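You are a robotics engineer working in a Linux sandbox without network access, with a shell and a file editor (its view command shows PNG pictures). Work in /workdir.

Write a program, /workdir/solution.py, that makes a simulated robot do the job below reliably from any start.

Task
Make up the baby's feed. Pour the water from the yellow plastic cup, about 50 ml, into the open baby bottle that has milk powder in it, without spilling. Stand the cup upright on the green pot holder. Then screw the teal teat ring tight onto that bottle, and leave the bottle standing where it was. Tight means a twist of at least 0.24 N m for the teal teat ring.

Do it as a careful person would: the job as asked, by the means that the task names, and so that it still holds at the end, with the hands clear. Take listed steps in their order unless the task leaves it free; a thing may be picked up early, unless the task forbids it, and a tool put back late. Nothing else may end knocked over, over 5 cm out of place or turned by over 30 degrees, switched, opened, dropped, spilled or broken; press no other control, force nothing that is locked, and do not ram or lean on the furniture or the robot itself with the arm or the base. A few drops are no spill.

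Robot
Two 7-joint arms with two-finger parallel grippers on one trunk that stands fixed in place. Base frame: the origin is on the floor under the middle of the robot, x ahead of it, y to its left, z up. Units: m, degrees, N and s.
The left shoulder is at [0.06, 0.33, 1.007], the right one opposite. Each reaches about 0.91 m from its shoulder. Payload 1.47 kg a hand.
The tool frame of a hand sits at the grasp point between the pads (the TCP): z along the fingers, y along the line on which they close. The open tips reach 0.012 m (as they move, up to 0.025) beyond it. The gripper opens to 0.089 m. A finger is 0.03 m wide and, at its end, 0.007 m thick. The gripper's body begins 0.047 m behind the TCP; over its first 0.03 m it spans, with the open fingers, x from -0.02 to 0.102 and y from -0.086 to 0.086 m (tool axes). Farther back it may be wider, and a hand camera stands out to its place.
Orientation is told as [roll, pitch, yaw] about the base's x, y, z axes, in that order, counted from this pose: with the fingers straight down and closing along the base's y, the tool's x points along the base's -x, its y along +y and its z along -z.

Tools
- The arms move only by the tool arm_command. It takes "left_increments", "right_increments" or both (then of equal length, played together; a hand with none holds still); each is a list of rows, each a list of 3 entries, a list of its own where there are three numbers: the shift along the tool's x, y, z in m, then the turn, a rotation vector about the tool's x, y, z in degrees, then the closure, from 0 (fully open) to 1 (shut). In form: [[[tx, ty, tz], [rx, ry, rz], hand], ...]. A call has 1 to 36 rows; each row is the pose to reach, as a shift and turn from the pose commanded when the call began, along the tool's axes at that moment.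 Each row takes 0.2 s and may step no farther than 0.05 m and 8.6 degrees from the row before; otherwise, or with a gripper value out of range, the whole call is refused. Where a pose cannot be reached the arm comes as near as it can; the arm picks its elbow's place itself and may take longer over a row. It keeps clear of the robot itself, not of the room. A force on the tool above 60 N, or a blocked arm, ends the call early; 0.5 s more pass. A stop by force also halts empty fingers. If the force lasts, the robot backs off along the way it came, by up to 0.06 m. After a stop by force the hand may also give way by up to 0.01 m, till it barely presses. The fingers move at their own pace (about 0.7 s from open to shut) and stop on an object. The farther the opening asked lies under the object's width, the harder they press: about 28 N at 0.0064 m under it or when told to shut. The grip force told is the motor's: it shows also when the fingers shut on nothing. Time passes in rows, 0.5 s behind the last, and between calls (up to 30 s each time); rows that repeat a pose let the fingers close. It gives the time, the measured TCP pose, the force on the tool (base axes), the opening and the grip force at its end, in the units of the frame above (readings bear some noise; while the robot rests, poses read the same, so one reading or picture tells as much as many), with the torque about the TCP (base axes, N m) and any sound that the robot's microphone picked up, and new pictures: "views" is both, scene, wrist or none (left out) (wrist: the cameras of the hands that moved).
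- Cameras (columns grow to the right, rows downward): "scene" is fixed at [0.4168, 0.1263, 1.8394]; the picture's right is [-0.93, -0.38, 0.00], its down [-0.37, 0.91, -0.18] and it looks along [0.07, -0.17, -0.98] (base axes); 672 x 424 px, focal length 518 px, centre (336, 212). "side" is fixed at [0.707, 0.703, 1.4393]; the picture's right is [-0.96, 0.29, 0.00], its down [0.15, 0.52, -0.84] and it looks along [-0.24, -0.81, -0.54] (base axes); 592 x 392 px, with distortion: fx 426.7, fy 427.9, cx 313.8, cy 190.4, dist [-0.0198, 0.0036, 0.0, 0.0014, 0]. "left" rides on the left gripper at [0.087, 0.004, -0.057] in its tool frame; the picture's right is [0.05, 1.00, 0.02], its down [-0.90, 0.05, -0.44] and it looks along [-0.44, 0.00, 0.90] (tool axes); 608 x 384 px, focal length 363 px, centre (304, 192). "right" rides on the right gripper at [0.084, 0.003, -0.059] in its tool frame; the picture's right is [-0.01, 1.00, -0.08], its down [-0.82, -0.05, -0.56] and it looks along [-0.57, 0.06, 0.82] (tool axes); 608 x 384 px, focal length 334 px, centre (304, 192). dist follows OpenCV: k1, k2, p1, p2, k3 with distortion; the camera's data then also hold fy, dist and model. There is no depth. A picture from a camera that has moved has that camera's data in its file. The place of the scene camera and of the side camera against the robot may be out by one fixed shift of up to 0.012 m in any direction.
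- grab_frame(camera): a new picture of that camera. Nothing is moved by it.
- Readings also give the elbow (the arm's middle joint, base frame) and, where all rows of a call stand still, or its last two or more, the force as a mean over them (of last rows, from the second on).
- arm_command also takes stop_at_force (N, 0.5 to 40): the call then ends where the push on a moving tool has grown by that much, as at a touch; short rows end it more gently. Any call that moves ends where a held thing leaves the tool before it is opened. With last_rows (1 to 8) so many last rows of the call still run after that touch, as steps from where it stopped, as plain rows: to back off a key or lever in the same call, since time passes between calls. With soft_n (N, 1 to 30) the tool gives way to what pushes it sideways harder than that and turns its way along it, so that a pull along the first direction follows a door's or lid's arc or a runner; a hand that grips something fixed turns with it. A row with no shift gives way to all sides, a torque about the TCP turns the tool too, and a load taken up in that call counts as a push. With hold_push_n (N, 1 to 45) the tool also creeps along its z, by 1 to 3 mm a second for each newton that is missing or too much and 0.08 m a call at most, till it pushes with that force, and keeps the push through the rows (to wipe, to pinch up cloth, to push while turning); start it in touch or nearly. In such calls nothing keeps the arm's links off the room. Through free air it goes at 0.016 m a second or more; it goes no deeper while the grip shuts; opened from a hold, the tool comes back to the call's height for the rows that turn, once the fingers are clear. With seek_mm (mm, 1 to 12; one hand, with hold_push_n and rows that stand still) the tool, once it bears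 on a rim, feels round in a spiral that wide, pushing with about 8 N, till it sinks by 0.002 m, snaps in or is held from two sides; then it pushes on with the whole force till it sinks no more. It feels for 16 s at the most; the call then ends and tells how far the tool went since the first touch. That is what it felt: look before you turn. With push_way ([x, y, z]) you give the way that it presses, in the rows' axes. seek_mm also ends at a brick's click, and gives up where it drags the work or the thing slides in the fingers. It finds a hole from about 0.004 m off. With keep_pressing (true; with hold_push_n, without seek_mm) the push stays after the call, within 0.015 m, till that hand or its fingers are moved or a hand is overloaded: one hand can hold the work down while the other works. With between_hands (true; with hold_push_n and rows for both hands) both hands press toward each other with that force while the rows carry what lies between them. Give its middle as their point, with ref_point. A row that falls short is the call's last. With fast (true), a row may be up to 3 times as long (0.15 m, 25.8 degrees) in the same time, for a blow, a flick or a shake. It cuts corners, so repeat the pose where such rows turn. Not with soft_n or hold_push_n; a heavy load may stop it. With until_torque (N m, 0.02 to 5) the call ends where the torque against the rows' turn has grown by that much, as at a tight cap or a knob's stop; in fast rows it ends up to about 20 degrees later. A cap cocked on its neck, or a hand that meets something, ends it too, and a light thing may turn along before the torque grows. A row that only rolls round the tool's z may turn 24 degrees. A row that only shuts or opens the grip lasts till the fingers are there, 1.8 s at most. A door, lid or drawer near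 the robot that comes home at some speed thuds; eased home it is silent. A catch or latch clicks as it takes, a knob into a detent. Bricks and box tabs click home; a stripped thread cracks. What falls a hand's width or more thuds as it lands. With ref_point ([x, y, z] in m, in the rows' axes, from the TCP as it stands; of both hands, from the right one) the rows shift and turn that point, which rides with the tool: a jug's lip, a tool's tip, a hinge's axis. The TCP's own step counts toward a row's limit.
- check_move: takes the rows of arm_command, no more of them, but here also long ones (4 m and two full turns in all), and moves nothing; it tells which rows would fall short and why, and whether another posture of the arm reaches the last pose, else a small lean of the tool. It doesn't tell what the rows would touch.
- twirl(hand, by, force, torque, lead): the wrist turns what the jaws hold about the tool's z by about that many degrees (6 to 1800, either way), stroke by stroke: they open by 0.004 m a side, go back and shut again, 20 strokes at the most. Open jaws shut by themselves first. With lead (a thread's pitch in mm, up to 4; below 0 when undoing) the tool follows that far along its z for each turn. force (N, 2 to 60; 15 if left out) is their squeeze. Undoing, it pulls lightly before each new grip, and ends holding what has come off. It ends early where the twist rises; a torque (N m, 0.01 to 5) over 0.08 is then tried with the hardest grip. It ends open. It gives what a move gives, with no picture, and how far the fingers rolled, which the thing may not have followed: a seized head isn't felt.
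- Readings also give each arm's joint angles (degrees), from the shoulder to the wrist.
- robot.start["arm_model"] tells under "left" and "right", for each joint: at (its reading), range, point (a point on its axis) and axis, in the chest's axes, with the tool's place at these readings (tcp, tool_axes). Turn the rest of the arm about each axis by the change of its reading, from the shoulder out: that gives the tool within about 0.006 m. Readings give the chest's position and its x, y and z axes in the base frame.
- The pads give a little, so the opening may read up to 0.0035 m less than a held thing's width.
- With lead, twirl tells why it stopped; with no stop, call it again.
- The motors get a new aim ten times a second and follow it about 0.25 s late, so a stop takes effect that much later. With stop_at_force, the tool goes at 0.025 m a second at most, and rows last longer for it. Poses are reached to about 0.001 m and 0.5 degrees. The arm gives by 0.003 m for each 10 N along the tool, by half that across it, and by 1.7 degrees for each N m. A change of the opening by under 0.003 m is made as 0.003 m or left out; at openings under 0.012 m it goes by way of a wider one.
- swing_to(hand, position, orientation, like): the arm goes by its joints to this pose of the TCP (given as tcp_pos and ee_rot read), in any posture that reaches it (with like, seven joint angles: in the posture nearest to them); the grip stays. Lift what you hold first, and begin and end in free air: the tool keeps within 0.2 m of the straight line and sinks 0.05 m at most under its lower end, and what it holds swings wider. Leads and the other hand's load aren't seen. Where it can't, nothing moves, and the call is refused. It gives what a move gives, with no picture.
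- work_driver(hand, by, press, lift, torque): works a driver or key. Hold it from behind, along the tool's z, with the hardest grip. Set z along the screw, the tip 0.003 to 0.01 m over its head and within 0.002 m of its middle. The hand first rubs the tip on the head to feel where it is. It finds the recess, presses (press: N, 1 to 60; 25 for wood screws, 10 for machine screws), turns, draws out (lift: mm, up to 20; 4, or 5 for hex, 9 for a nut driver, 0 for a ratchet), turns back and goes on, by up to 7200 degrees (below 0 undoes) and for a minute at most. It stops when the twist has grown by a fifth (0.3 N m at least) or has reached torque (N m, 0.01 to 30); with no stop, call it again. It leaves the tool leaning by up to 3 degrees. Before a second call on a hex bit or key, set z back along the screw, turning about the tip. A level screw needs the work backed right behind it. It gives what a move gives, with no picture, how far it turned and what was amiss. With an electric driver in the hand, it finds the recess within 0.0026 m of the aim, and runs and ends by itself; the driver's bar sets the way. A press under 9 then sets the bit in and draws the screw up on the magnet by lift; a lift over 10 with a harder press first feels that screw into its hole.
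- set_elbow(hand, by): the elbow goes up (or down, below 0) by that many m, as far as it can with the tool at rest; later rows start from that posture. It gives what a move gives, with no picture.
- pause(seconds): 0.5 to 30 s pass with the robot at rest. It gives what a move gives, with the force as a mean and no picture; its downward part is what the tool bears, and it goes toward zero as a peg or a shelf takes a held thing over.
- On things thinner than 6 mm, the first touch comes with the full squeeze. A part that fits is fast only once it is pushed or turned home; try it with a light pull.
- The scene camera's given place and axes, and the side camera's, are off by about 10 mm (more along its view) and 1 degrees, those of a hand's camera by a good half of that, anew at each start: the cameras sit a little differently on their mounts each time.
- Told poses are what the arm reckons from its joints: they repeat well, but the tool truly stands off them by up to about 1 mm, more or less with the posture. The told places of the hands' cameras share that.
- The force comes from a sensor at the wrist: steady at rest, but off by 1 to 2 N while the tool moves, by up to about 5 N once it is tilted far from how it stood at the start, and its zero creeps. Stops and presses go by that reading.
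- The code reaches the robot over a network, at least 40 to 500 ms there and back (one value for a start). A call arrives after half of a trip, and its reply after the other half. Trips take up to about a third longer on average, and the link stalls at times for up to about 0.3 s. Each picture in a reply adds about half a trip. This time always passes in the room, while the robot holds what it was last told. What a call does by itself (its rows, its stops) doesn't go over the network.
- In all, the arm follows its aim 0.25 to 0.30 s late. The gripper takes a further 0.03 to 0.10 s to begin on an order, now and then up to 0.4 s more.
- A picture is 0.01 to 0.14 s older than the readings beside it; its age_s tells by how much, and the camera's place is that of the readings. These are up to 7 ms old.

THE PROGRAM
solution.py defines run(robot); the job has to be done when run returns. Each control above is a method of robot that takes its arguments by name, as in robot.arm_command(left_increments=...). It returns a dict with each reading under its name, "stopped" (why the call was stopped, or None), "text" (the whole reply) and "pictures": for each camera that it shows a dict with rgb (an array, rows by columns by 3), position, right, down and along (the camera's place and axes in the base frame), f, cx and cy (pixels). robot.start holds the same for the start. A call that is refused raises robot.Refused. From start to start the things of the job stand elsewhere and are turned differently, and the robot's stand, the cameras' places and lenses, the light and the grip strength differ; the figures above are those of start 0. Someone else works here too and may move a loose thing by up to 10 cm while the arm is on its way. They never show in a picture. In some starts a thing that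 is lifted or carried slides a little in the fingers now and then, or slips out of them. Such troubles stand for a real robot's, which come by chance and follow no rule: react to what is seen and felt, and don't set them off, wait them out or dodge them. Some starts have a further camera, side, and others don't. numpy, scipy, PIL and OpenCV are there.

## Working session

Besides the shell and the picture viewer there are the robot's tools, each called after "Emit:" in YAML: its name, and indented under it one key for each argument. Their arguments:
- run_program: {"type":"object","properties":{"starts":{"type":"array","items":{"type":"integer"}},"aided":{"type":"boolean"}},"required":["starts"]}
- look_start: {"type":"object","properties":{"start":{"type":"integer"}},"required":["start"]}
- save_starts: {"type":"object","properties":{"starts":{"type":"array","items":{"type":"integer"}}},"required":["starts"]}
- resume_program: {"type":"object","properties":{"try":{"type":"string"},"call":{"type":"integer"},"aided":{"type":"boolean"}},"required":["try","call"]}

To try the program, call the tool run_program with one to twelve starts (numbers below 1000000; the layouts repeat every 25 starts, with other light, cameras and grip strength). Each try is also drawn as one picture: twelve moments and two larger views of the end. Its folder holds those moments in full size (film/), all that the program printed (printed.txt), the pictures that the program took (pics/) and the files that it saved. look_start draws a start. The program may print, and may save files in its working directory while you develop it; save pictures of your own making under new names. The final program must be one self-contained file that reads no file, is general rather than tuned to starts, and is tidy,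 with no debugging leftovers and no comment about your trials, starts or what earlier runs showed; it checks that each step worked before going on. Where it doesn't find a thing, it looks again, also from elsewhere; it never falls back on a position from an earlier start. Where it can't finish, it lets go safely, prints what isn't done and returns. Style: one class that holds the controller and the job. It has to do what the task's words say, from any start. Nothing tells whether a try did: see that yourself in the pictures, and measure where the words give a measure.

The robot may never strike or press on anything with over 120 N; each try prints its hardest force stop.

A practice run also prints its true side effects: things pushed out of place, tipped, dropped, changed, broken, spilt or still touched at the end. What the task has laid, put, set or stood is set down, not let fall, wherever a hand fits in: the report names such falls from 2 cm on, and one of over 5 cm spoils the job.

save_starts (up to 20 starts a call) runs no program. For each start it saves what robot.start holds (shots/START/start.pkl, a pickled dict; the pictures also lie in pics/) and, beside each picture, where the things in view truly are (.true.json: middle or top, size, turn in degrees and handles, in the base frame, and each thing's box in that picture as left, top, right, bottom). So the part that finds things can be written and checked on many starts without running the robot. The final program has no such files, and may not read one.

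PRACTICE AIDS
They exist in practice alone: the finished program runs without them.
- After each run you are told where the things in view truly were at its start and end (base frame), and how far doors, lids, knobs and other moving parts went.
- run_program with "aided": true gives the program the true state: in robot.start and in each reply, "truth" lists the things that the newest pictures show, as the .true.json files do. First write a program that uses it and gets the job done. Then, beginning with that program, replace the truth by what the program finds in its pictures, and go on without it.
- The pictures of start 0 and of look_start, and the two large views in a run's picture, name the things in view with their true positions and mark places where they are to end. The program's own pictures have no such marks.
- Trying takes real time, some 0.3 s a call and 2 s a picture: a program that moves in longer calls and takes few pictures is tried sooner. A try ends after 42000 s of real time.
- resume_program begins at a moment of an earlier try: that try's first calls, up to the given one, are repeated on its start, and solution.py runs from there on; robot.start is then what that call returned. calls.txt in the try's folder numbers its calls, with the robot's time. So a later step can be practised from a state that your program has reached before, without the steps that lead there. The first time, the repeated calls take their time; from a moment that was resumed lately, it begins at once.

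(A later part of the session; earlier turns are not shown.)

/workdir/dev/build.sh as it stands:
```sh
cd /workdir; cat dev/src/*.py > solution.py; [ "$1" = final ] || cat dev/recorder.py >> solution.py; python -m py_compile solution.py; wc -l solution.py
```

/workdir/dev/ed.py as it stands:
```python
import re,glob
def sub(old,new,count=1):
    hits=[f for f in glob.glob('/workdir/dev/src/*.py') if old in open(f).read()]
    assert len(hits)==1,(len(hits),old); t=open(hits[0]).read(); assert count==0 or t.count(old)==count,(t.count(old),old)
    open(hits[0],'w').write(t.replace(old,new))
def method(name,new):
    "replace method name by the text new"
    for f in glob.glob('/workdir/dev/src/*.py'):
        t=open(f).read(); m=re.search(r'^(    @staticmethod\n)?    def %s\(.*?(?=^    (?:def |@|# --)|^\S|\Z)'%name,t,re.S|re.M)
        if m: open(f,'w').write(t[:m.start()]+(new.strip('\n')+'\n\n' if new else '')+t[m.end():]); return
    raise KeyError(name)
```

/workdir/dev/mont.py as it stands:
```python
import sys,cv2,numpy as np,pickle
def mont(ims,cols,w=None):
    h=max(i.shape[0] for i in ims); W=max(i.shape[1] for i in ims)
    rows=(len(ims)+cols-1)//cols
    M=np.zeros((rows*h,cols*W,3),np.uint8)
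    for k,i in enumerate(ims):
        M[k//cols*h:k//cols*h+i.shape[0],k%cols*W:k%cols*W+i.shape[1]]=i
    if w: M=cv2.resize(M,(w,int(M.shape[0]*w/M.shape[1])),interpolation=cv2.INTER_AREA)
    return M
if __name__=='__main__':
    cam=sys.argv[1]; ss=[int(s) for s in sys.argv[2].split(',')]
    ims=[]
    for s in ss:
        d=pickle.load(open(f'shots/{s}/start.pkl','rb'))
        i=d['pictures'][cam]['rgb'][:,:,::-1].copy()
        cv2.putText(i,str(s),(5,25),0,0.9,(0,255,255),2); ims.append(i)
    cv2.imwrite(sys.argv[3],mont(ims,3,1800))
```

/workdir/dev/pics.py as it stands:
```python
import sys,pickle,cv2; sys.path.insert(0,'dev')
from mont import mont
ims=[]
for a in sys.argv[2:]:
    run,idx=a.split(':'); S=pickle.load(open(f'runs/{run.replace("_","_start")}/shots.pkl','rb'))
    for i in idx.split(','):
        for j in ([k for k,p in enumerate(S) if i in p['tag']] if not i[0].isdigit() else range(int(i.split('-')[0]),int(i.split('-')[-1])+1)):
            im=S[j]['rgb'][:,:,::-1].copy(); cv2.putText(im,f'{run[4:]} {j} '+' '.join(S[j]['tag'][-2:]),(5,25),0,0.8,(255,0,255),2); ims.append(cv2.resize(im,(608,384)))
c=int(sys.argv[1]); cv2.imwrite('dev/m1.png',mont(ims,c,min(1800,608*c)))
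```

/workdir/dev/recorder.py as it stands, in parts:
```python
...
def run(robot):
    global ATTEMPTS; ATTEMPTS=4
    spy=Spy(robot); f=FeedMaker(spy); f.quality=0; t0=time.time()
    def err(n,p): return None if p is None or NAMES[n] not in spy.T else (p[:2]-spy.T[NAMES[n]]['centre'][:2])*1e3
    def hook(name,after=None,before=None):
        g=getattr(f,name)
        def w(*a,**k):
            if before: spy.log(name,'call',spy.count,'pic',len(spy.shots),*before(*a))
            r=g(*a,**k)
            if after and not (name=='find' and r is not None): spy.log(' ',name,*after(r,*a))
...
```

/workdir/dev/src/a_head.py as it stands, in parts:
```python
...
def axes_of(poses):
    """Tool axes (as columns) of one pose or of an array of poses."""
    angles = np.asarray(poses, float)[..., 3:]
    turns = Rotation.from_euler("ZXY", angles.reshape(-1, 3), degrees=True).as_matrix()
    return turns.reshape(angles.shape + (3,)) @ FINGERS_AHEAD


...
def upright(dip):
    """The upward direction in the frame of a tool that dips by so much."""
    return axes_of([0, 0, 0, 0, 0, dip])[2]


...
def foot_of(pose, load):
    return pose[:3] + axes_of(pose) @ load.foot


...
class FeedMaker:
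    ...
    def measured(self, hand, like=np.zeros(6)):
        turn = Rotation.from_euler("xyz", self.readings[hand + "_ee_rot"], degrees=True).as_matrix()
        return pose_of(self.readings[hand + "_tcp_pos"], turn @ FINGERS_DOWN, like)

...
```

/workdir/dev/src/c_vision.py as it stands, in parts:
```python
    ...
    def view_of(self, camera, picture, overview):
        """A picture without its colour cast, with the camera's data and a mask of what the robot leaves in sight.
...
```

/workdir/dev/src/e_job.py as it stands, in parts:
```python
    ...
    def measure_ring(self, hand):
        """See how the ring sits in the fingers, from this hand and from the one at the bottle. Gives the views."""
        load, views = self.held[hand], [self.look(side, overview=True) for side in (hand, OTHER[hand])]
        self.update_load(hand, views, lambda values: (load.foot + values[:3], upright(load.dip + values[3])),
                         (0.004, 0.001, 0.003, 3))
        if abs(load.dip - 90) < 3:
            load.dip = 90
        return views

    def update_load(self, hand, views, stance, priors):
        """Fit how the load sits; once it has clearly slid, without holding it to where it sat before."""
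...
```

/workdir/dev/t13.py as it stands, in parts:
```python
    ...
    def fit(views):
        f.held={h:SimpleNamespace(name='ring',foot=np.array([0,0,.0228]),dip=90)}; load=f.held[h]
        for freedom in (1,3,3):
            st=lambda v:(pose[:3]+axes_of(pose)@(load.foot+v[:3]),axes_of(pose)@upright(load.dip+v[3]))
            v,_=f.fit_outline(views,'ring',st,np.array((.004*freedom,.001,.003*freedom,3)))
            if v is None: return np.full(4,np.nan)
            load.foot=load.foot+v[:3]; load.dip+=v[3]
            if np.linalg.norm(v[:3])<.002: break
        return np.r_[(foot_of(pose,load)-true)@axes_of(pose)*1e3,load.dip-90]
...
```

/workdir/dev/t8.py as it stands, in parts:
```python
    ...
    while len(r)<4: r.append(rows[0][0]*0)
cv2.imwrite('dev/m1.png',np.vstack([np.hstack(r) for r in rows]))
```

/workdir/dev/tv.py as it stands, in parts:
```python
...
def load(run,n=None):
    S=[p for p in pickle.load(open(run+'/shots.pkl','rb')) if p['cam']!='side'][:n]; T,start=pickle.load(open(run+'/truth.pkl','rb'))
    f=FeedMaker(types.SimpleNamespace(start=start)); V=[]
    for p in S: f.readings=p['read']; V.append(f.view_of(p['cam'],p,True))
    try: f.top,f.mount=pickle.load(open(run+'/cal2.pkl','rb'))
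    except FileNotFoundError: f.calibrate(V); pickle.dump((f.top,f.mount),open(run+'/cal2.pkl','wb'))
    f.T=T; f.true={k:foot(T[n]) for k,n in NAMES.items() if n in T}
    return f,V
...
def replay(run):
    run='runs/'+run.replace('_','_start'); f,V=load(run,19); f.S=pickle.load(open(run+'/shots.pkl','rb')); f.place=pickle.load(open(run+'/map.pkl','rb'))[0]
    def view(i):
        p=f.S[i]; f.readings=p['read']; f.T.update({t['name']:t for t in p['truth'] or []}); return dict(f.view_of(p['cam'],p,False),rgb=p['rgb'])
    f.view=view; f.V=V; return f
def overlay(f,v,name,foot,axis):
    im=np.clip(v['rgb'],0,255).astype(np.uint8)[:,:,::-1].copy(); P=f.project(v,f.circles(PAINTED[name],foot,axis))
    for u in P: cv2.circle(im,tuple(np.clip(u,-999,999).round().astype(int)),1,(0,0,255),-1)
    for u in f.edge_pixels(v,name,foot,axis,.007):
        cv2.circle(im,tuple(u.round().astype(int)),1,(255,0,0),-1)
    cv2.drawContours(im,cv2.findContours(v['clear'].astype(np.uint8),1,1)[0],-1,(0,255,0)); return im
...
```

Emit:
run_program:
  starts: [5022,2023,2013,2019,1044,2031,5018,1028,2049]
  aided: true

```text
start 5022: the program ran to its end; ended at 388 s after 193 calls; force stops 0; side effects: none; picture: runs/043_start5022/film.png
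truly, at the start (base frame, m): plastic cup middle [0.475, -0.078, 0.895], turned 2.0 degrees; baby bottle middle [0.693, -0.249, 0.891], turned 159.0 degrees; pot holder middle [0.439, 0.144, 0.85], turned -118.0 degrees; milk powder jar middle [0.607, -0.033, 0.892], turned -105.0 degrees; measuring scoop middle [0.626, -0.041, 0.885], turned 164.0 degrees; kettle switch middle [0.591, -0.486, 1.033], turned to 0.0 degrees (shut 0.0, open 12.0); teal teat ring middle [0.508, -0.176, 0.872], turned -108.0 degrees
truly, at the end (base frame, m): plastic cup middle [0.475, -0.078, 0.895], turned 2.0 degrees; baby bottle middle [0.693, -0.249, 0.891], turned 159.0 degrees; pot holder middle [0.439, 0.144, 0.85], turned -118.0 degrees; kettle switch middle [0.591, -0.486, 1.033], turned to 0.0 degrees (shut 0.0, open 12.0)
truly, parts that move: kettle switch turns from 0 (shut) to 12 (open) degrees: 0 at the start, 0 to 0 on the way, 0 at the end; kettle lid turns from 0 (shut) to 80 (open) degrees: -0 at the start, -0 to -0 on the way, -0 at the end
2,3
Trouble: laid over
Trouble: laid over
experiment over

start 2023: the program ran to its end; ended at 378 s after 196 calls; force stops 0; side effects: none; picture: runs/043_start2023/film.png
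truly, at the start (base frame, m): plastic cup middle [0.436, -0.04, 0.91], turned -99.0 degrees; baby bottle middle [0.484, -0.186, 0.906], turned 84.0 degrees; pot holder middle [0.54, 0.164, 0.865], turned 6.0 degrees; teal teat ring middle [0.588, -0.204, 0.887], turned -97.0 degrees
truly, at the end (base frame, m): plastic cup middle [0.436, -0.04, 0.91], turned -99.0 degrees; baby bottle middle [0.484, -0.186, 0.906], turned 84.0 degrees; pot holder middle [0.54, 0.164, 0.865], turned 6.0 degrees
truly, parts that move: kettle switch turns from 0 (shut) to 12 (open) degrees: 0 at the start, 0 to 0 on the way, 0 at the end; kettle lid turns from 0 (shut) to 80 (open) degrees: -0 at the start, -0 to -0 on the way, -0 at the end
0,1
Trouble: laid over
Trouble: laid over
experiment over

start 2013: the program ran to its end; ended at 401 s after 193 calls; force stops 0; side effects: none; picture: runs/043_start2013/film.png
truly, at the start (base frame, m): plastic cup middle [0.446, -0.17, 0.904], turned -58.0 degrees; baby bottle middle [0.491, -0.05, 0.9], turned -7.0 degrees; pot holder middle [0.428, 0.235, 0.86], turned -105.0 degrees
truly, at the end (base frame, m): plastic cup middle [0.446, -0.17, 0.904], turned -58.0 degrees; baby bottle middle [0.491, -0.05, 0.9], turned -7.0 degrees; pot holder middle [0.428, 0.235, 0.86], turned -105.0 degrees
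truly, parts that move: kettle switch turns from 0 (shut) to 12 (open) degrees: 0 at the start, 0 to 0 on the way, 0 at the end; kettle lid turns from 0 (shut) to 80 (open) degrees: -0 at the start, -0 to -0 on the way, -0 at the end
1,4
Trouble: laid over
Trouble: laid over
experiment over

start 2019: the program ran to its end; ended at 505 s after 232 calls; force stops 0; side effects: none; picture: runs/043_start2019/film.png
truly, at the start (base frame, m): plastic cup middle [0.442, -0.063, 0.904], turned -138.0 degrees; baby bottle middle [0.784, -0.174, 0.9], turned 163.0 degrees; pot holder middle [0.457, 0.183, 0.86], turned -172.0 degrees; teal teat ring middle [0.477, -0.242, 0.881], turned -120.0 degrees; kettle lid middle [0.674, -0.387, 1.039], turned to -0.0 degrees (shut 0.0, open 80.0)
truly, at the end (base frame, m): plastic cup middle [0.442, -0.063, 0.904], turned -138.0 degrees; baby bottle middle [0.784, -0.174, 0.9], turned 163.0 degrees; pot holder middle [0.457, 0.183, 0.86], turned -172.0 degrees
truly, parts that move: kettle lid turns from 0 (shut) to 80 (open) degrees: -0 at the start, -0 to -0 on the way, -0 at the end; kettle switch turns from 0 (shut) to 12 (open) degrees: 0 at the start, 0 to 0 on the way, 0 at the end; right middle cupboard door turns from 0 (shut) to 92 (open) degrees: 0 at the start, 0 to 0 on the way, 0 at the end
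4,0
Trouble: laid over
Trouble: the ring slipped out of the right hand
Trouble: laid over
experiment over

start 1044: the program ran to its end; ended at 372 s after 195 calls; force stops 0; side effects: none; picture: runs/043_start1044/film.png
truly, at the start (base frame, m): plastic cup middle [0.442, -0.063, 0.904], turned -138.0 degrees; baby bottle middle [0.784, -0.174, 0.9], turned 163.0 degrees; pot holder middle [0.457, 0.183, 0.86], turned -172.0 degrees; teal teat ring middle [0.477, -0.242, 0.881], turned -120.0 degrees; kettle lid middle [0.674, -0.387, 1.039], turned to -0.0 degrees (shut 0.0, open 80.0)
truly, at the end (base frame, m): plastic cup middle [0.442, -0.063, 0.904], turned -138.0 degrees; baby bottle middle [0.784, -0.174, 0.9], turned 163.0 degrees; pot holder middle [0.457, 0.183, 0.86], turned -172.0 degrees
truly, parts that move: kettle lid turns from 0 (shut) to 80 (open) degrees: -0 at the start, -0 to -0 on the way, -0 at the end; kettle switch turns from 0 (shut) to 12 (open) degrees: 0 at the start, 0 to 0 on the way, 0 at the end; right middle cupboard door turns from 0 (shut) to 92 (open) degrees: 0 at the start, 0 to 0 on the way, 0 at the end
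2,5
Trouble: laid over
Trouble: laid over
experiment over

start 2031: the program ran to its end; ended at 375 s after 192 calls; force stops 0; side effects: none; picture: runs/043_start2031/film.png
truly, at the start (base frame, m): plastic cup middle [0.458, 0.343, 0.903], turned -131.0 degrees; baby bottle middle [0.715, 0.515, 0.899], turned 93.0 degrees; pot holder middle [0.275, 0.536, 0.858], turned 18.0 degrees; milk powder jar middle [0.537, 0.466, 0.9], turned -97.0 degrees; measuring scoop middle [0.557, 0.46, 0.893], turned 172.0 degrees; teal teat ring middle [0.632, 0.254, 0.88], turned -13.0 degrees
truly, at the end (base frame, m): plastic cup middle [0.451, 0.348, 0.903], turned -145.0 degrees; baby bottle middle [0.715, 0.515, 0.899], turned 93.0 degrees; pot holder middle [0.275, 0.536, 0.858], turned 18.0 degrees
truly, parts that move: ceiling light switch turns from -7 (shut) to 7 (open) degrees: 7 at the start, 7 to 7 on the way, 7 at the end; sink light switch turns from -7 (shut) to 7 (open) degrees: -7 at the start, -7 to -7 on the way, -7 at the end; right socket switch turns from -7 (shut) to 7 (open) degrees: -7 at the start, -7 to -7 on the way, -7 at the end; left socket switch turns from -7 (shut) to 7 (open) degrees: -7 at the start, -7 to -7 on the way, -7 at the end; kettle lid turns from 0 (shut) to 80 (open) degrees: -0 at the start, -0 to -0 on the way, -0 at the end; kettle switch turns from 0 (shut) to 12 (open) degrees: 0 at the start, 0 to 0 on the way, 0 at the end; right middle cupboard door turns from 0 (shut) to 92 (open) degrees: 0 at the start, 0 to 0 on the way, 0 at the end
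3,2
Trouble: laid over
Trouble: laid over
experiment over

start 5018: the program ran to its end; ended at 453 s after 233 calls; force stops 0; side effects: none; picture: runs/043_start5018/film.png
truly, at the start (base frame, m): plastic cup middle [0.487, -0.319, 0.892], turned 70.0 degrees; baby bottle middle [0.711, -0.562, 0.888], turned 79.0 degrees; pot holder middle [0.608, -0.127, 0.847], turned -109.0 degrees; kettle lid middle [0.384, -0.689, 1.026], turned to -0.0 degrees (shut 0.0, open 80.0); kettle switch middle [0.277, -0.694, 1.03], turned to 0.0 degrees (shut 0.0, open 12.0); teal teat ring middle [0.321, -0.524, 0.869], turned -141.0 degrees; electric kettle middle [0.357, -0.69, 0.938], turned -177.0 degrees; jar lid middle [0.478, -0.46, 0.849], turned -174.0 degrees; milk powder jar middle [0.587, -0.377, 0.889], turned 180.0 degrees; measuring scoop middle [0.584, -0.398, 0.882], turned 89.0 degrees
truly, at the end (base frame, m): plastic cup middle [0.611, -0.128, 0.902], turned 117.0 degrees; baby bottle middle [0.713, -0.561, 0.888], turned 78.0 degrees; pot holder middle [0.608, -0.127, 0.847], turned -109.0 degrees; kettle switch middle [0.277, -0.694, 1.03], turned to 0.0 degrees (shut 0.0, open 12.0); kettle lid middle [0.384, -0.689, 1.026], turned to -0.0 degrees (shut 0.0, open 80.0); electric kettle middle [0.357, -0.69, 0.938], turned -177.0 degrees
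truly, parts that move: kettle lid turns from 0 (shut) to 80 (open) degrees: -0 at the start, -0 to -0 on the way, -0 at the end; kettle switch turns from 0 (shut) to 12 (open) degrees: 0 at the start, 0 to 0 on the way, 0 at the end; right socket switch turns from -7 (shut) to 7 (open) degrees: -7 at the start, -7 to -7 on the way, -7 at the end; left socket switch turns from -7 (shut) to 7 (open) degrees: -7 at the start, -7 to -7 on the way, -7 at the end; right middle cupboard door turns from 0 (shut) to 92 (open) degrees: 0 at the start, 0 to 0 on the way, 0 at the end
None
The ring is tight at 0.43 N m after 794 degrees.
The feed is made up.

start 1028: the program ran to its end; ended at 383 s after 194 calls; force stops 0; side effects: none; picture: runs/043_start1028/film.png
truly, at the start (base frame, m): plastic cup middle [0.498, -0.25, 0.9], turned -68.0 degrees; baby bottle middle [0.561, -0.134, 0.896], turned -107.0 degrees; pot holder middle [0.704, 0.227, 0.856], turned -1.0 degrees; kettle switch middle [0.682, -0.404, 1.038], turned to 0.0 degrees (shut 0.0, open 12.0)
truly, at the end (base frame, m): plastic cup middle [0.699, 0.219, 0.91], turned -56.0 degrees; baby bottle middle [0.56, -0.134, 0.896], turned -107.0 degrees; pot holder middle [0.704, 0.227, 0.856], turned -1.0 degrees
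truly, parts that move: kettle switch turns from 0 (shut) to 12 (open) degrees: 0 at the start, 0 to 0 on the way, 0 at the end; kettle lid turns from 0 (shut) to 80 (open) degrees: -0 at the start, -0 to -0 on the way, -0 at the end
None
The ring is tight at 0.45 N m after 791 degrees.
The feed is made up.

start 2049: the program ran to its end; ended at 576 s after 285 calls; force stops 0; side effects: none; picture: runs/043_start2049/film.png
truly, at the start (base frame, m): plastic cup middle [0.429, 0.319, 0.904], turned -98.0 degrees; baby bottle middle [0.716, 0.464, 0.9], turned -31.0 degrees; pot holder middle [0.354, 0.531, 0.86], turned 127.0 degrees; teal teat ring middle [0.576, 0.177, 0.881], turned -22.0 degrees
truly, at the end (base frame, m): plastic cup middle [0.355, 0.529, 0.914], turned -76.0 degrees; baby bottle middle [0.716, 0.463, 0.9], turned -31.0 degrees; pot holder middle [0.353, 0.531, 0.86], turned 128.0 degrees
truly, parts that move: ceiling light switch turns from -7 (shut) to 7 (open) degrees: 7 at the start, 7 to 7 on the way, 7 at the end; sink light switch turns from -7 (shut) to 7 (open) degrees: -7 at the start, -7 to -7 on the way, -7 at the end; left socket switch turns from -7 (shut) to 7 (open) degrees: -7 at the start, -7 to -7 on the way, -7 at the end; right socket switch turns from -7 (shut) to 7 (open) degrees: -7 at the start, -7 to -7 on the way, -7 at the end; kettle lid turns from 0 (shut) to 80 (open) degrees: -0 at the start, -0 to -0 on the way, -0 at the end; kettle switch turns from 0 (shut) to 12 (open) degrees: 0 at the start, 0 to 0 on the way, 0 at the end; right middle cupboard door turns from 0 (shut) to 92 (open) degrees: 0 at the start, 0 to 0 on the way, 0 at the end
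None
The ring is tight at 0.43 N m after 791 degrees.
Trouble: the bottle slipped out of the left hand
The feed is made up.
```

```bash
cd /workdir && cp -r dev/src dev/src_043; for r in 5022 2023 2013 2019 1044 2031; do echo == $r; grep -E "grasp call|touch_down|RIGHTED|WANTED|None|leant" runs/043_start$r/log.txt | grep -v " 90. \]" | cut -c1-110 | tr '\n' '|'; echo; done; for r in 5018 1028 2049; do echo == $r; grep -A7 "seat call" runs/043_start$r/log.txt | cut -c1-130; done; python - <<'EOF'
import pickle
S=pickle.load(open('/workdir/runs/043_start2031/shots.pkl','rb')); last=None
for i,p in enumerate(S):
    for t in p['truth'] or []:
        if t['name']=='plastic cup' and t['centre']!=last: last=t['centre']; print(i,p['tag'],p['read']['time_s'],last)
        if t['name']=='plastic cup' and i>15: print(i,end=' ')
EOF
```

```text
== 5022
178 grasp call 99 pic 41 ring right 0.8 [131.1   0.  113. ] [ 24  -8  -2 145 -35  40 -82]|220   touch_down -0.7|231 RIGHTED tilt 0|332 grasp call 175 pic 66 ring right 1.0 [-105.8    0.   125. ] [-14  -4   4 143  49  49  60]|378   touch_down 3.2|388 RIGHTED tilt 0|
== 2023
170 grasp call 101 pic 41 ring right 5.3 [49.6  0.  30. ] [ -12   10   11  130   99   41 -135]|220   touch_down 8.2|228 RIGHTED tilt 0|315 WANTED GRIP NOT POSSIBLE|315 grasp call 177 pic 66 ring right 1.7 [-103.2    0.   125. ] [-13  11   8 121  44  50  68]|368   touch_down 2.6|378 RIGHTED tilt 0|
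== 2013
67 grasp call 41 pic 19 ring right 0.2 [23.  0. 90.] [  8  11   0 118   0  50 -14]|180 WANTED GRIP NOT POSSIBLE|180 grasp call 98 pic 41 ring right 2.7 [-160.7    0.   113. ] [  5   0   1 140  15  18 153]|235   touch_down -1.3|246 RIGHTED tilt 0|349 WANTED GRIP NOT POSSIBLE|349 grasp call 176 pic 66 ring right 0.8 [ 37.1   0.  113. ] [ 18  27  -1  91  -7  82 -18]|390   touch_down -0.8|401 RIGHTED tilt 0|
== 2019
199 WANTED GRIP NOT POSSIBLE|199 grasp call 100 pic 41 ring right 0.8 [ -8.2   0.  113. ] [  6  13   1 112   6  76  13]|434 WANTED GRIP NOT POSSIBLE|434 grasp call 212 pic 85 ring right 1.7 [-140.6    0.   125. ] [ 23 -11  -7 152  65  12  95]|494   touch_down 0.7|505 RIGHTED tilt 0|
== 1044
167 grasp call 100 pic 41 ring right 1.3 [-72.8   0.  113. ] [  1   5   4 125  26  56  62]|212   touch_down -0.0|222 RIGHTED tilt 0|310 grasp call 175 pic 66 ring right 7.0 [-113.4    0.    98. ] [  9   4   1 126   9  44 117]|363   touch_down -0.3|372 RIGHTED tilt 0|
== 2031
175 grasp call 98 pic 41 ring left 0.7 [ 40.9   0.  125. ] [-2 34  4 84 20 87 37]|210   touch_down 1.5|221 RIGHTED tilt 0|313 grasp call 173 pic 66 ring right 2.6 [202.4   0.  113. ] [  58   37   -5   85  -14   38 -137]|364   touch_down 0.3|375 RIGHTED tilt 0|
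== 5018
265 seat call 128 pic 39
265   update_load ring [ 0.2 -0.5 24.2] dip89.8 q0.0 w44.0 err [ 0.3  0.6 -1.3] tilt 0.3/0
266   update_load ring [ 0.1 -0.3 24.2] dip89.6 q0.0 w44.0 err [ 0.4  0.7 -1.2] tilt 0.5/0
271   touch_down -7.1
271   update_load ring [ 0.  -0.3 23.9] dip89.2 q0.0 w44.0 err [ 0.   0.2 -0.9] tilt 0.8/0
271 screw call 137 pic 45
398   screw [0.01, 0.0, 0.45] 794
410   refit bottle pic 46 [ 0.7 -0.7] err [0.7 1.6] q0.00
== 1028
223 seat call 107 pic 36
223   update_load ring [ 0.1 -0.3 23.4] dip89.6 q0.0 w44.5 err [ 0.  -0.4  0.7] tilt 0.6/0
225   update_load ring [ 0.  -0.2 23.2] dip90.1 q0.0 w44.5 err [-0.  -0.1  1. ] tilt 0.1/0
230   touch_down -8.1
230   update_load ring [ 1.1 -0.2 23.8] dip93.9 q0.0 w44.5 err [0. 1. 1.] tilt 3.8/0
230 screw call 116 pic 42
362   screw [0.04, 0.02, 0.44] 791
379   refit bottle pic 43 [-0.7 -0.7] err [-0.7 -0.7] q0.00
== 2049
260 seat call 124 pic 39
260   update_load ring [-0.5  0.2 22.8] dip85.7 q0.0 w45.2 err [ 0.2  0.1 -0.1] tilt 4.4/0
262   update_load ring [-1.1  0.3 22.5] dip84.6 q0.0 w45.2 err [1.1 0.5 0.2] tilt 1.3/4
267   touch_down 1.0
275 EXTRA {'the left tool went since the first touch': [-0.0004, 0.0015, -0.0077]}
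275   update_load ring [-0.1  0.9 22.4] dip88.3 q0.0 w45.2 err [ 0.7 -0.2  1.5] tilt 2.4/4
275 screw call 134 pic 45
408   screw [0.02, -0.08, 0.42] 791
0 ['_run_code', 'succeeds', 'survey'] 7.0 [0.458, 0.343, 0.903]
16 17 18 19 20 21 22 23 24 25 26 27 28 29 30 31 32 33 34 35 36 37 38 39 40 41 42 43 44 45 46 ['succeeds', 'clear_hands', 'release'] 249.7 [0.451, 0.348, 0.903]
46 47 48 49 50 51 52 53 54 55 56 57 58 59 60 61 62 63 64 65 66 67 68 
```

```bash
cd /workdir && grep -h "update_load ring" runs/0[23]*/log.txt | sed -E 's/.*ring (\[[^]]*\]) dip([0-9.]+).* w([0-9.]+).*/\1 \2 \3/' | tr -d '[]' | awk '{ if ($1*$1+($3-22.8)^2>6 || ($4-90)^2>6) print }' ; grep -h "update_load ring" runs/0[23]*/log.txt | wc -l; echo; for f in runs/0[234]*/log.txt; do grep "update_load cup" $f | sed -E 's/.*cup (\[[^]]*\]) dip([0-9.]+).*/\1 \2/' | tr -d '[]' | awk -v f=$f 'NR>1{d=sqrt(($1-x)^2+($3-z)^2); if(d>5) print f,NR,$1-x,$3-z,$4-p} {x=$1;z=$3;p=$4}'; done
cat > /tmp/v.py <<'EOF'
import sys; sys.path.insert(0,'dev')
from tv import *
ims=[]
for run,i0,h in(('043_2049',39,'left'),('043_1028',36,'right')):
    f=replay(run)
    for i in ((i0,i0+4) if h=='left' else (i0+4,)):
        f.held={h:SimpleNamespace(name='ring',foot=np.array([0,0,.0228]),dip=90)}; L=f.held[h]
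        V=[]
        for p in f.S[i:i+2]: f.readings=p['read']; V.append(dict(f.view_of(p['cam'],p,True),rgb=p['rgb']))
        f.update_load(h,V,lambda v:(L.foot+v[:3],upright(L.dip+v[3])),(.004,.001,.003,3)); P=f.measured(h); print(L)
        ims+=[overlay(f,v,'ring',foot_of(P,L),axes_of(P)@upright(L.dip)) for v in V]
cv2.imwrite('dev/m1.png',mont(ims,2,1216))
EOF
python /tmp/v.py
```

```text
 7.4 -0.1 33.1 86.5 41.7
 6.8  0.2 34.9 86.9 41.7
 6.6  0.3 35.2 88.1 41.7
 5.6  0.6 37.1 89.0 41.7
 5.5  0.3 37.9 90.8 41.7
 5.1  0.3 38.3 90.8 41.7
 4.9  0.4 38.1 90.8 41.7
129

runs/026_start1016/log.txt 2 -2.2 -6.7 -6
runs/026_start1016/log.txt 5 3.6 8.2 7.1
runs/026_start1018/log.txt 4 12.4 -5.9 -2.7
runs/026_start1040/log.txt 2 6.8 -3.3 -2.4
runs/027_start1013/log.txt 4 8.7 -0.9 -0.1
runs/027_start1027/log.txt 2 5.8 -2.5 -1.4
runs/027_start1027/log.txt 3 5.3 -1.7 -1
runs/027_start1030/log.txt 4 7.6 -2 -0.7
runs/027_start1033/log.txt 6 9.7 -4.5 -2
runs/027_start1035/log.txt 4 6 -2.2 -1.1
runs/028_start1029/log.txt 5 5.5 -4.1 -2.7
runs/031_start2024/log.txt 6 8.5 -3.4 -1.7
runs/032_start2026/log.txt 3 5.2 -0.8 -1.1
runs/032_start2026/log.txt 6 11.2 -2 -1.8
runs/034_start2013/log.txt 4 7 -2.2 -1
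runs/034_start2026/log.txt 4 5.3 -1.5 -1
runs/035_start2007/log.txt 6 -26.6 -22.8 -19.7
runs/035_start2013/log.txt 4 6.2 -2.5 -1
runs/035_start2013/log.txt 6 -8.3 11.3 8.7
runs/035_start2021/log.txt 6 -0.5 8.3 6.3
runs/035_start2023/log.txt 4 6.3 -1.8 -1
runs/035_start2023/log.txt 6 -26.1 23.5 5.4
runs/043_start5018/log.txt 2 2.1 4.6 3.2
runs/043_start5018/log.txt 5 -2.3 -6 -4
namespace(name='ring', foot=array([-0.,  0.,  0.]), dip=np.float64(85.6622242165828))
namespace(name='ring', foot=array([0., 0., 0.]), dip=np.float64(90.6187208014679))
namespace(name='ring', foot=array([ 0., -0.,  0.]), dip=np.float64(93.85565395643596))
```

View /workdir/dev/m1.png

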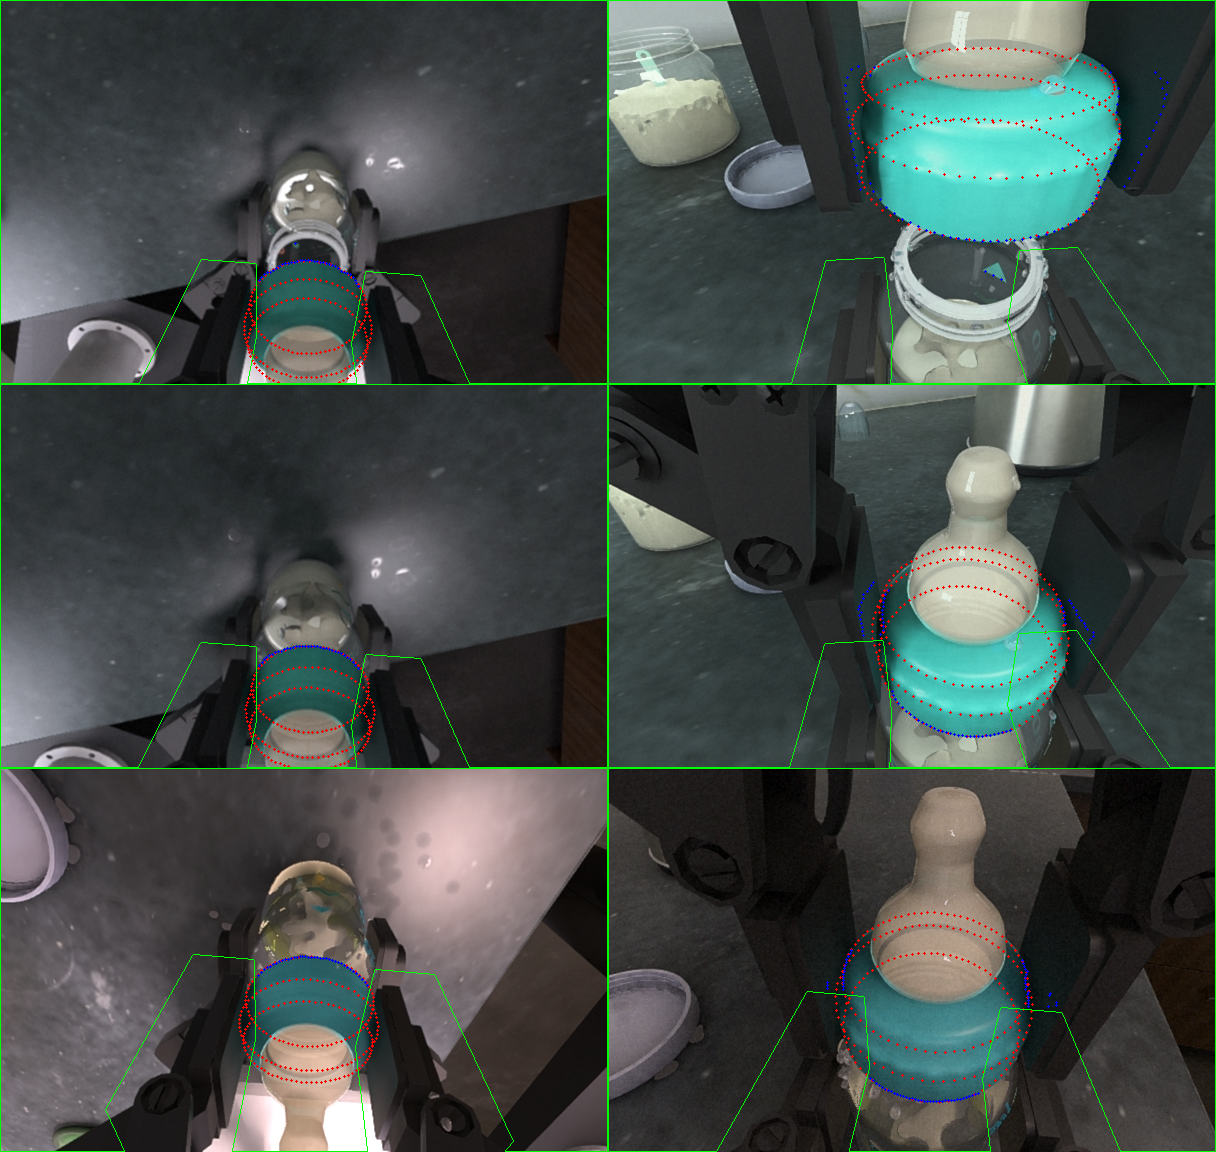

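```bash
cd /workdir && sed -i 's/(.004,.001,.003,3)); P=f.measured(h); print(L)/(.004,.001,.003,.7)); P=f.measured(h); print(L.foot*1e3,L.dip)/' /tmp/v.py && python /tmp/v.py && sed -i 's/.003\*freedom,3)/.003*freedom,.7)/' dev/t13.py && python dev/t13.py | sed -E 's/ both .*bothJ/ bothJ/'
```

```text
[ 0.6  0.6 22.7] 89.10779637117157
[ 0.3  1.  22.6] 90.08250672460261
[ 0.4 -0.2 23.6] 90.29071220139326
029_1018 r tilt 0 slid [0.1 0.6 0.8] own [ 0.3 -0.6  0.2 -0.1] bothJ [ 0.3 -0.  -0.3  0.5]
029_1028 l tilt 0 slid [1.  0.5 1. ] own [-1.7 -0.2  0.2 -0.1] bothJ [-0.4 -0.6 -1.5 -0.2]
029_1029 r tilt 0 slid [ 0.3 -0.4  0.8] own [-0.8  0.1  0.4 -0.1] bothJ [ 1.9 -0.3 -1.2  1.3]
029_1031 l tilt 0 slid [ 0.8 -0.8  1.1] own [-0.4  0.4  0.5 -0.1] bothJ [ 0.7  0.3 -0.6  1. ]
029_1035 r tilt 0 slid [0.5 0.  0.2] own [-0.6  0.4  0.8 -0.1] bothJ [ 0.2  0.  -0.4  0.6]
029_1044 r tilt 0 slid [ 0.9 -0.3  0.8] own [-0.4  0.2  0.6 -0.1] bothJ [ 0.6  0.6 -0.7  0.6]
029_1045 r tilt 0 slid [-1.3 -0.5  0.8] own [ 0.2  0.4  0.2 -0.1] bothJ [-0.2  0.2 -0.5  0.4]
034_2002 r tilt 0 slid [ 0.4 -0.6  1.1] own [-1.2  0.1  0.6 -0.1] bothJ [ 0.2 -0.  -0.8  0.5]
034_2022 r tilt 0 slid [ 1.2 -0.2  0.1] own [-1.9 -0.1  1.3 -0.1] bothJ [-0.7  0.5  0.1  0.2]
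034_2026 r tilt 0 slid [0.3 0.1 1.7] own [ 0.4 -0.3 -0.9 -0. ] bothJ [ 0.4  0.1 -0.5  0.2]
034_2040 r tilt 0 slid [ 1.  -0.1  0.7] own [-0.7 -0.1 -0.  -0.1] bothJ [-0.6 -0.3 -0.5 -0. ]
034_3007 r tilt 0 slid [ 2.  -0.2  0.9] own [-0.7  0.4 -1.1  0. ] bothJ [-0.7 -0.3 -1.3  0.2]
035_2002 r tilt 0 slid [ 0.2 -0.6  0.7] own [-0.1  0.1 -0.5 -0. ] bothJ [0.1 0.4 0.1 0.5]
035_2022 r tilt 0 slid [ 1.2 -0.5  0.4] own [-2.1  0.3  2.4 -0.1] bothJ [ 0.1  0.4 -0.3 -0.1]
039_5018 r tilt 0 slid [ 2.  -0.5 -0.7] own [-0.9  0.3  1.4 -0. ] bothJ [-0.9 -0.1  2.3 -0.7]
039_5022 l tilt 0 slid [1.3 0.4 0.3] own [-2.  -0.2  1.5 -0.1] bothJ [-0.4  0.7  0.2  0.4]
040_5018 r tilt 1 slid [ 0.4 -0.6 -9. ] own [-0.7  0.8  1.6  0.3] bothJ [-0.6  0.7  1.3 -0. ]
040_5018 r tilt 0 slid [ 1.5 -0.8  0.2] own [ 0.1  0.5  0.9 -0. ] bothJ [-1.   0.   1.6 -0.6]
[[-0.7  0.2  0.6 -0. ]
 [-0.   0.2 -0.3  0.1]
 [-0.   0.1 -0.2  0.3]] [[0.8 0.3 0.9 0.1]
 [0.7 0.5 0.9 0.6]
 [0.7 0.4 1.  0.5]]
```

```bash
cd /workdir && cat > /tmp/e.py <<'EOF'
import sys; sys.path.insert(0,'dev')
from ed import *
sub('(0.004, 0.001, 0.003, 3))','(0.004, 0.001, 0.003, 0.7))')
EOF
python /tmp/e.py; for r in 5018 1028 2049; do grep -E "update_load cup|water|refit bottle|slip|clear_h|shift" runs/043_start$r/log.txt | cut -c1-130 | head -24; echo; done; python dev/pics.py 3 043_5018:measure_cup 043_5018:39 043_1028:36 043_2049:39
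```

```text
63 shift call 41 pic 19 bottle [ 340.  -350.   840.8]
99   refit bottle pic 19 [-0.9 -0.3] err [-0.2 -0.1] q0.00
101   refit bottle pic 20 [-0.2  1.6] err [-0.4  1.5] q0.00
101   refit bottle pic 20 [0. 0.] err [-0.4  1.5] q0.00
124   refit bottle pic 21 [-0.1 -0.1] err [-1.1  0.9] q0.00
154   refit bottle pic 25 [1.7 0.1] err [0.6 1. ] q0.00
158   update_load cup [-52.3   0.2  30.3] dip22.7 q0.0 w67.5 err [-1.   2.6 -1.3] tilt 3.3/1
164   update_load cup [-50.2   0.2  34.9] dip25.9 q0.0 w67.5 err [ 0.5  0.8 -2. ] tilt 44.9/45
169   update_load cup [-49.5  -0.4  36.7] dip27.3 q0.0 w67.5 err [ 0.7 -0.5 -1.6] tilt 55.8/56
169   water_share 0.27
184   update_load cup [-49.8  -0.2  36.5] dip27.0 q0.0 w67.5 err [ 0.4  0.6 -1.1] tilt 56.1/56
184   water_share 0.03
189   update_load cup [-52.1  -0.3  30.5] dip23.0 q0.0 w67.5 err [-0.3  2.6 -1. ] tilt 3.7/1
202   update_load cup [-50.1  -0.2  34.8] dip25.9 q0.0 w67.5 err [-0.3  1.  -0.9] tilt 3.0/3
230   refit bottle pic 35 [-0.6  1.1] err [0.  2.1] q0.00
231   refit bottle pic 36 [0.1 0.3] err [0.1 2.4] q0.00
231   refit bottle pic 36 [-0.1 -0.1] err [0.  2.3] q0.00
410   refit bottle pic 46 [ 0.7 -0.7] err [0.7 1.6] q0.00
416 shift call 214 pic 47 bottle [ 711.7 -561.8  840.8]
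424   refit bottle pic 47 [-1.5 -2.4] err [-0.7 -0.8] q0.00
425   refit bottle pic 48 [ 0.1 -0.3] err [-0.6 -1.1] q0.00
425   refit bottle pic 48 [-0.   0.2] err [-0.6 -1. ] q0.00
449   refit bottle pic 49 [ 1. -0.] err [-0.3 -0.9] q0.00

111   refit bottle pic 22 [ 0.1 -0.1] err [-0.8 -0.6] q0.00
117   update_load cup [-51.6  -0.2  35.9] dip26.4 q0.0 w68.8 err [ 0.1 -0.1  2.7] tilt 0.6/1
123   update_load cup [-52.2  -0.6  36. ] dip26.2 q0.0 w68.8 err [ 0.4 -0.1  2.6] tilt 44.8/44
128   update_load cup [-51.7   0.   36.9] dip26.7 q0.0 w68.8 err [ 1.4 -0.4  1.6] tilt 55.8/55
128   water_share 0.30
143   update_load cup [-51.9  -0.4  37.1] dip26.8 q0.0 w68.8 err [ 1.2 -0.5  2.4] tilt 56.1/55
143   water_share 0.02
148   update_load cup [-49.8  -0.2  34.6] dip25.5 q0.0 w67.7 err [0.1 0.5 2.2] tilt 1.6/2
164   update_load cup [-49.2  -0.3  36.2] dip26.3 q0.0 w67.7 err [-0.2  0.6  1.6] tilt 0.9/1
192   refit bottle pic 32 [-0.2  0.3] err [-1.  -0.3] q0.00
194   refit bottle pic 33 [-0.2  0.7] err [-1.2  0.4] q0.00
194   refit bottle pic 33 [ 0.2 -0.4] err [-1. -0.] q0.00
379   refit bottle pic 43 [-0.7 -0.7] err [-0.7 -0.7] q0.00

64 shift call 41 pic 19 bottle [480.  210.  854.3]
93   refit bottle pic 19 [0.2 0.1] err [0.5 0.3] q0.00
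95   refit bottle pic 20 [ 0.  -0.1] err [0.6 0.2] q0.00
95   refit bottle pic 20 [ 0. -0.] err [0.6 0.2] q0.00
117   refit bottle pic 21 [0.7 0.1] err [0.7 0.1] q0.00
150   refit bottle pic 25 [ 0.  -1.1] err [ 0.7 -0.9] q0.00
155   update_load cup [-54.9   0.3  28.2] dip20.4 q0.0 w68.8 err [-1.  -0.8  0.8] tilt 0.3/1
161   update_load cup [-55.   -0.2  28.8] dip20.8 q0.0 w68.8 err [-0.5 -1.2  0.9] tilt 45.0/44
166   update_load cup [-55.   -0.2  30.1] dip21.5 q0.0 w68.8 err [-0.4 -1.4 -0.3] tilt 55.8/55
166   water_share 0.26
180   update_load cup [-54.8  -0.2  30.1] dip21.5 q0.0 w68.8 err [ 0.1 -1.5 -0.1] tilt 56.2/55
180   water_share 0.02
186   update_load cup [-54.8  -0.2  29. ] dip20.7 q0.0 w68.8 err [-0.4 -1.   0.3] tilt 0.9/2
202   update_load cup [-54.8  -0.   28.5] dip20.0 q0.0 w68.4 err [-0.4 -0.3  0.9] tilt 1.0/1
231   refit bottle pic 35 [0.7 0.4] err [ 1.4 -0.5] q0.00
233   refit bottle pic 36 [-0.3  1.1] err [1.1 0.6] q0.00
233   refit bottle pic 36 [ 0.3 -1. ] err [ 1.3 -0.4] q0.00
421   refit bottle pic 46 [0.3 0.6] err [0.7 0.2] q0.00
426 shift call 211 pic 47 bottle [716.4 464.2 854.3]
438   refit bottle pic 47 [-0.6  0.9] err [0.1 1.1] q0.00
439   refit bottle pic 48 [-0.1 -0.3] err [0.  0.8] q0.00
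439   refit bottle pic 48 [0.1 0.3] err [0.1 1. ] q0.00
448 clear_hands call 222 pic 49
520 shift call 267 pic 69 bottle [716.4 464.2 854.3]
```

View /workdir/dev/m1.png

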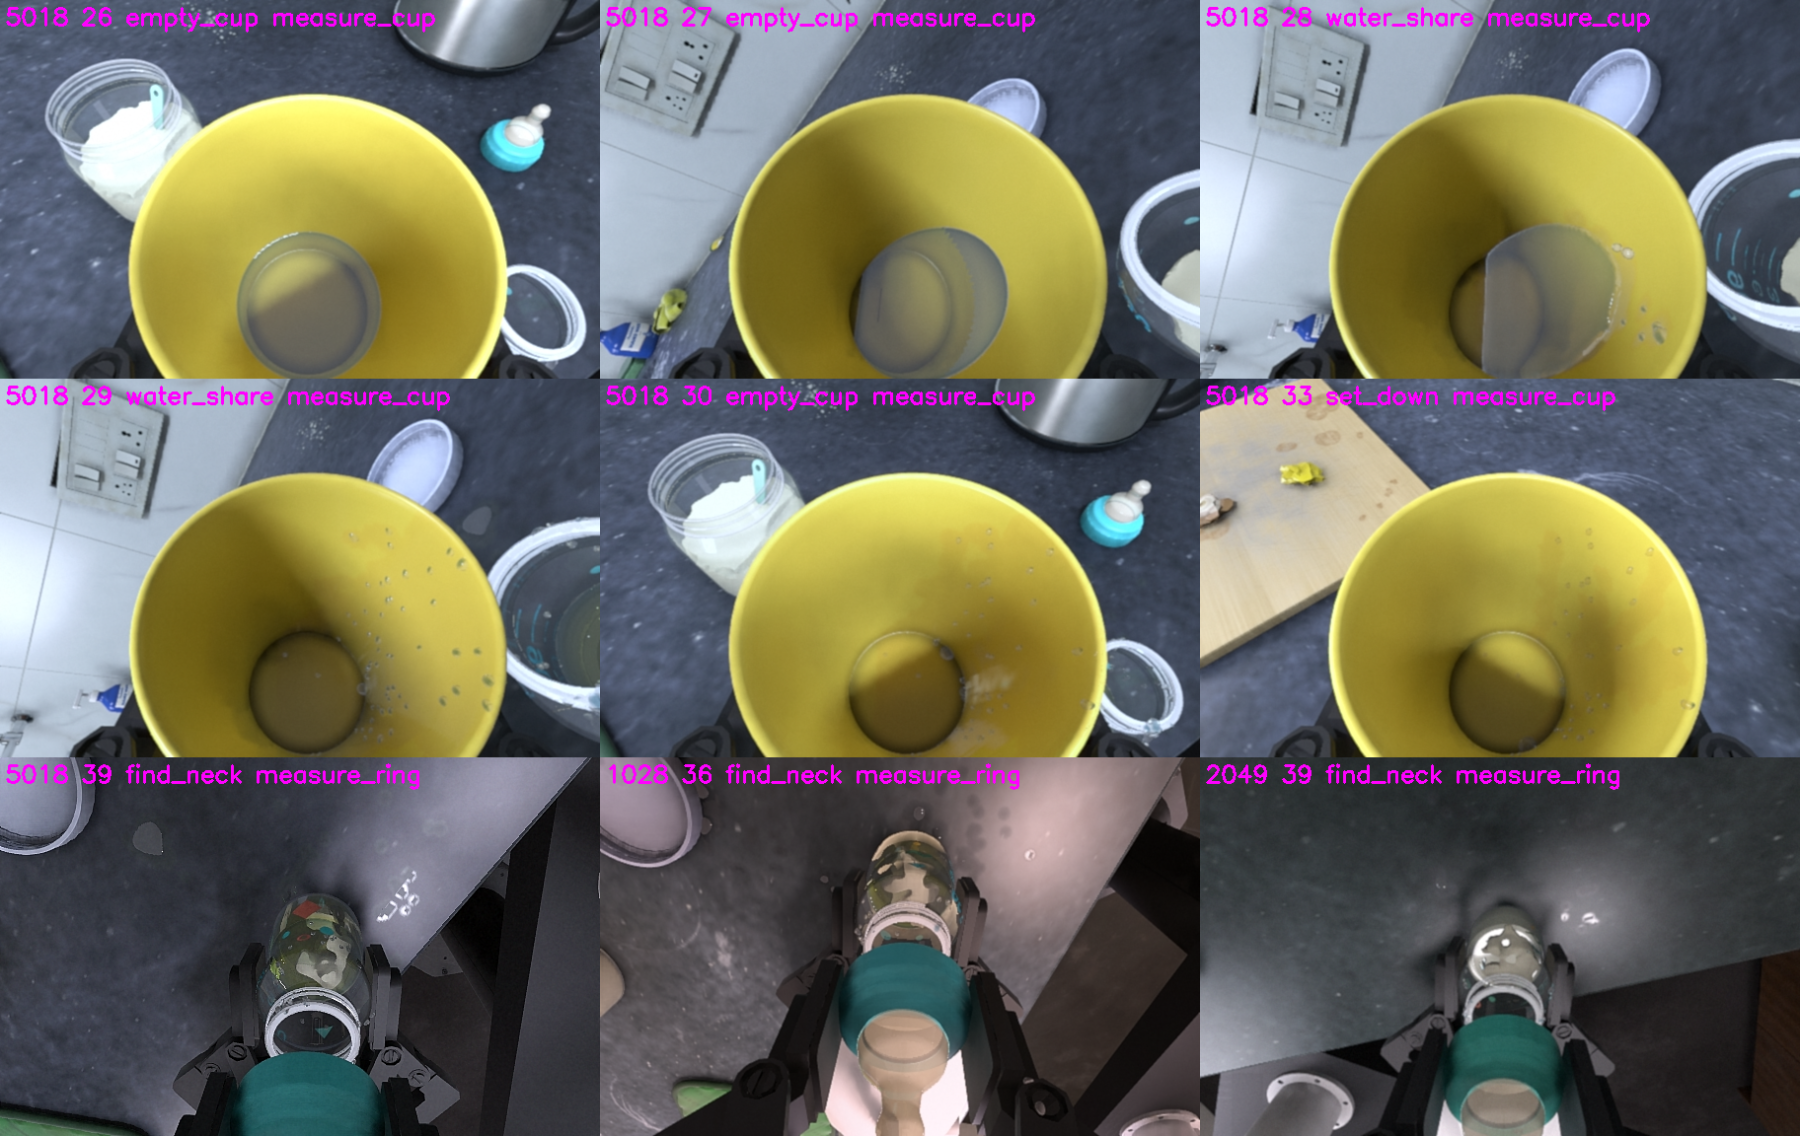

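```bash
cd /workdir && sed -i 's/global ATTEMPTS; ATTEMPTS=4/global ATTEMPTS/' dev/recorder.py && sh dev/build.sh && rm -rf dev/src_044 && cp -r dev/src dev/src_044
```

```text
1678 solution.py
```

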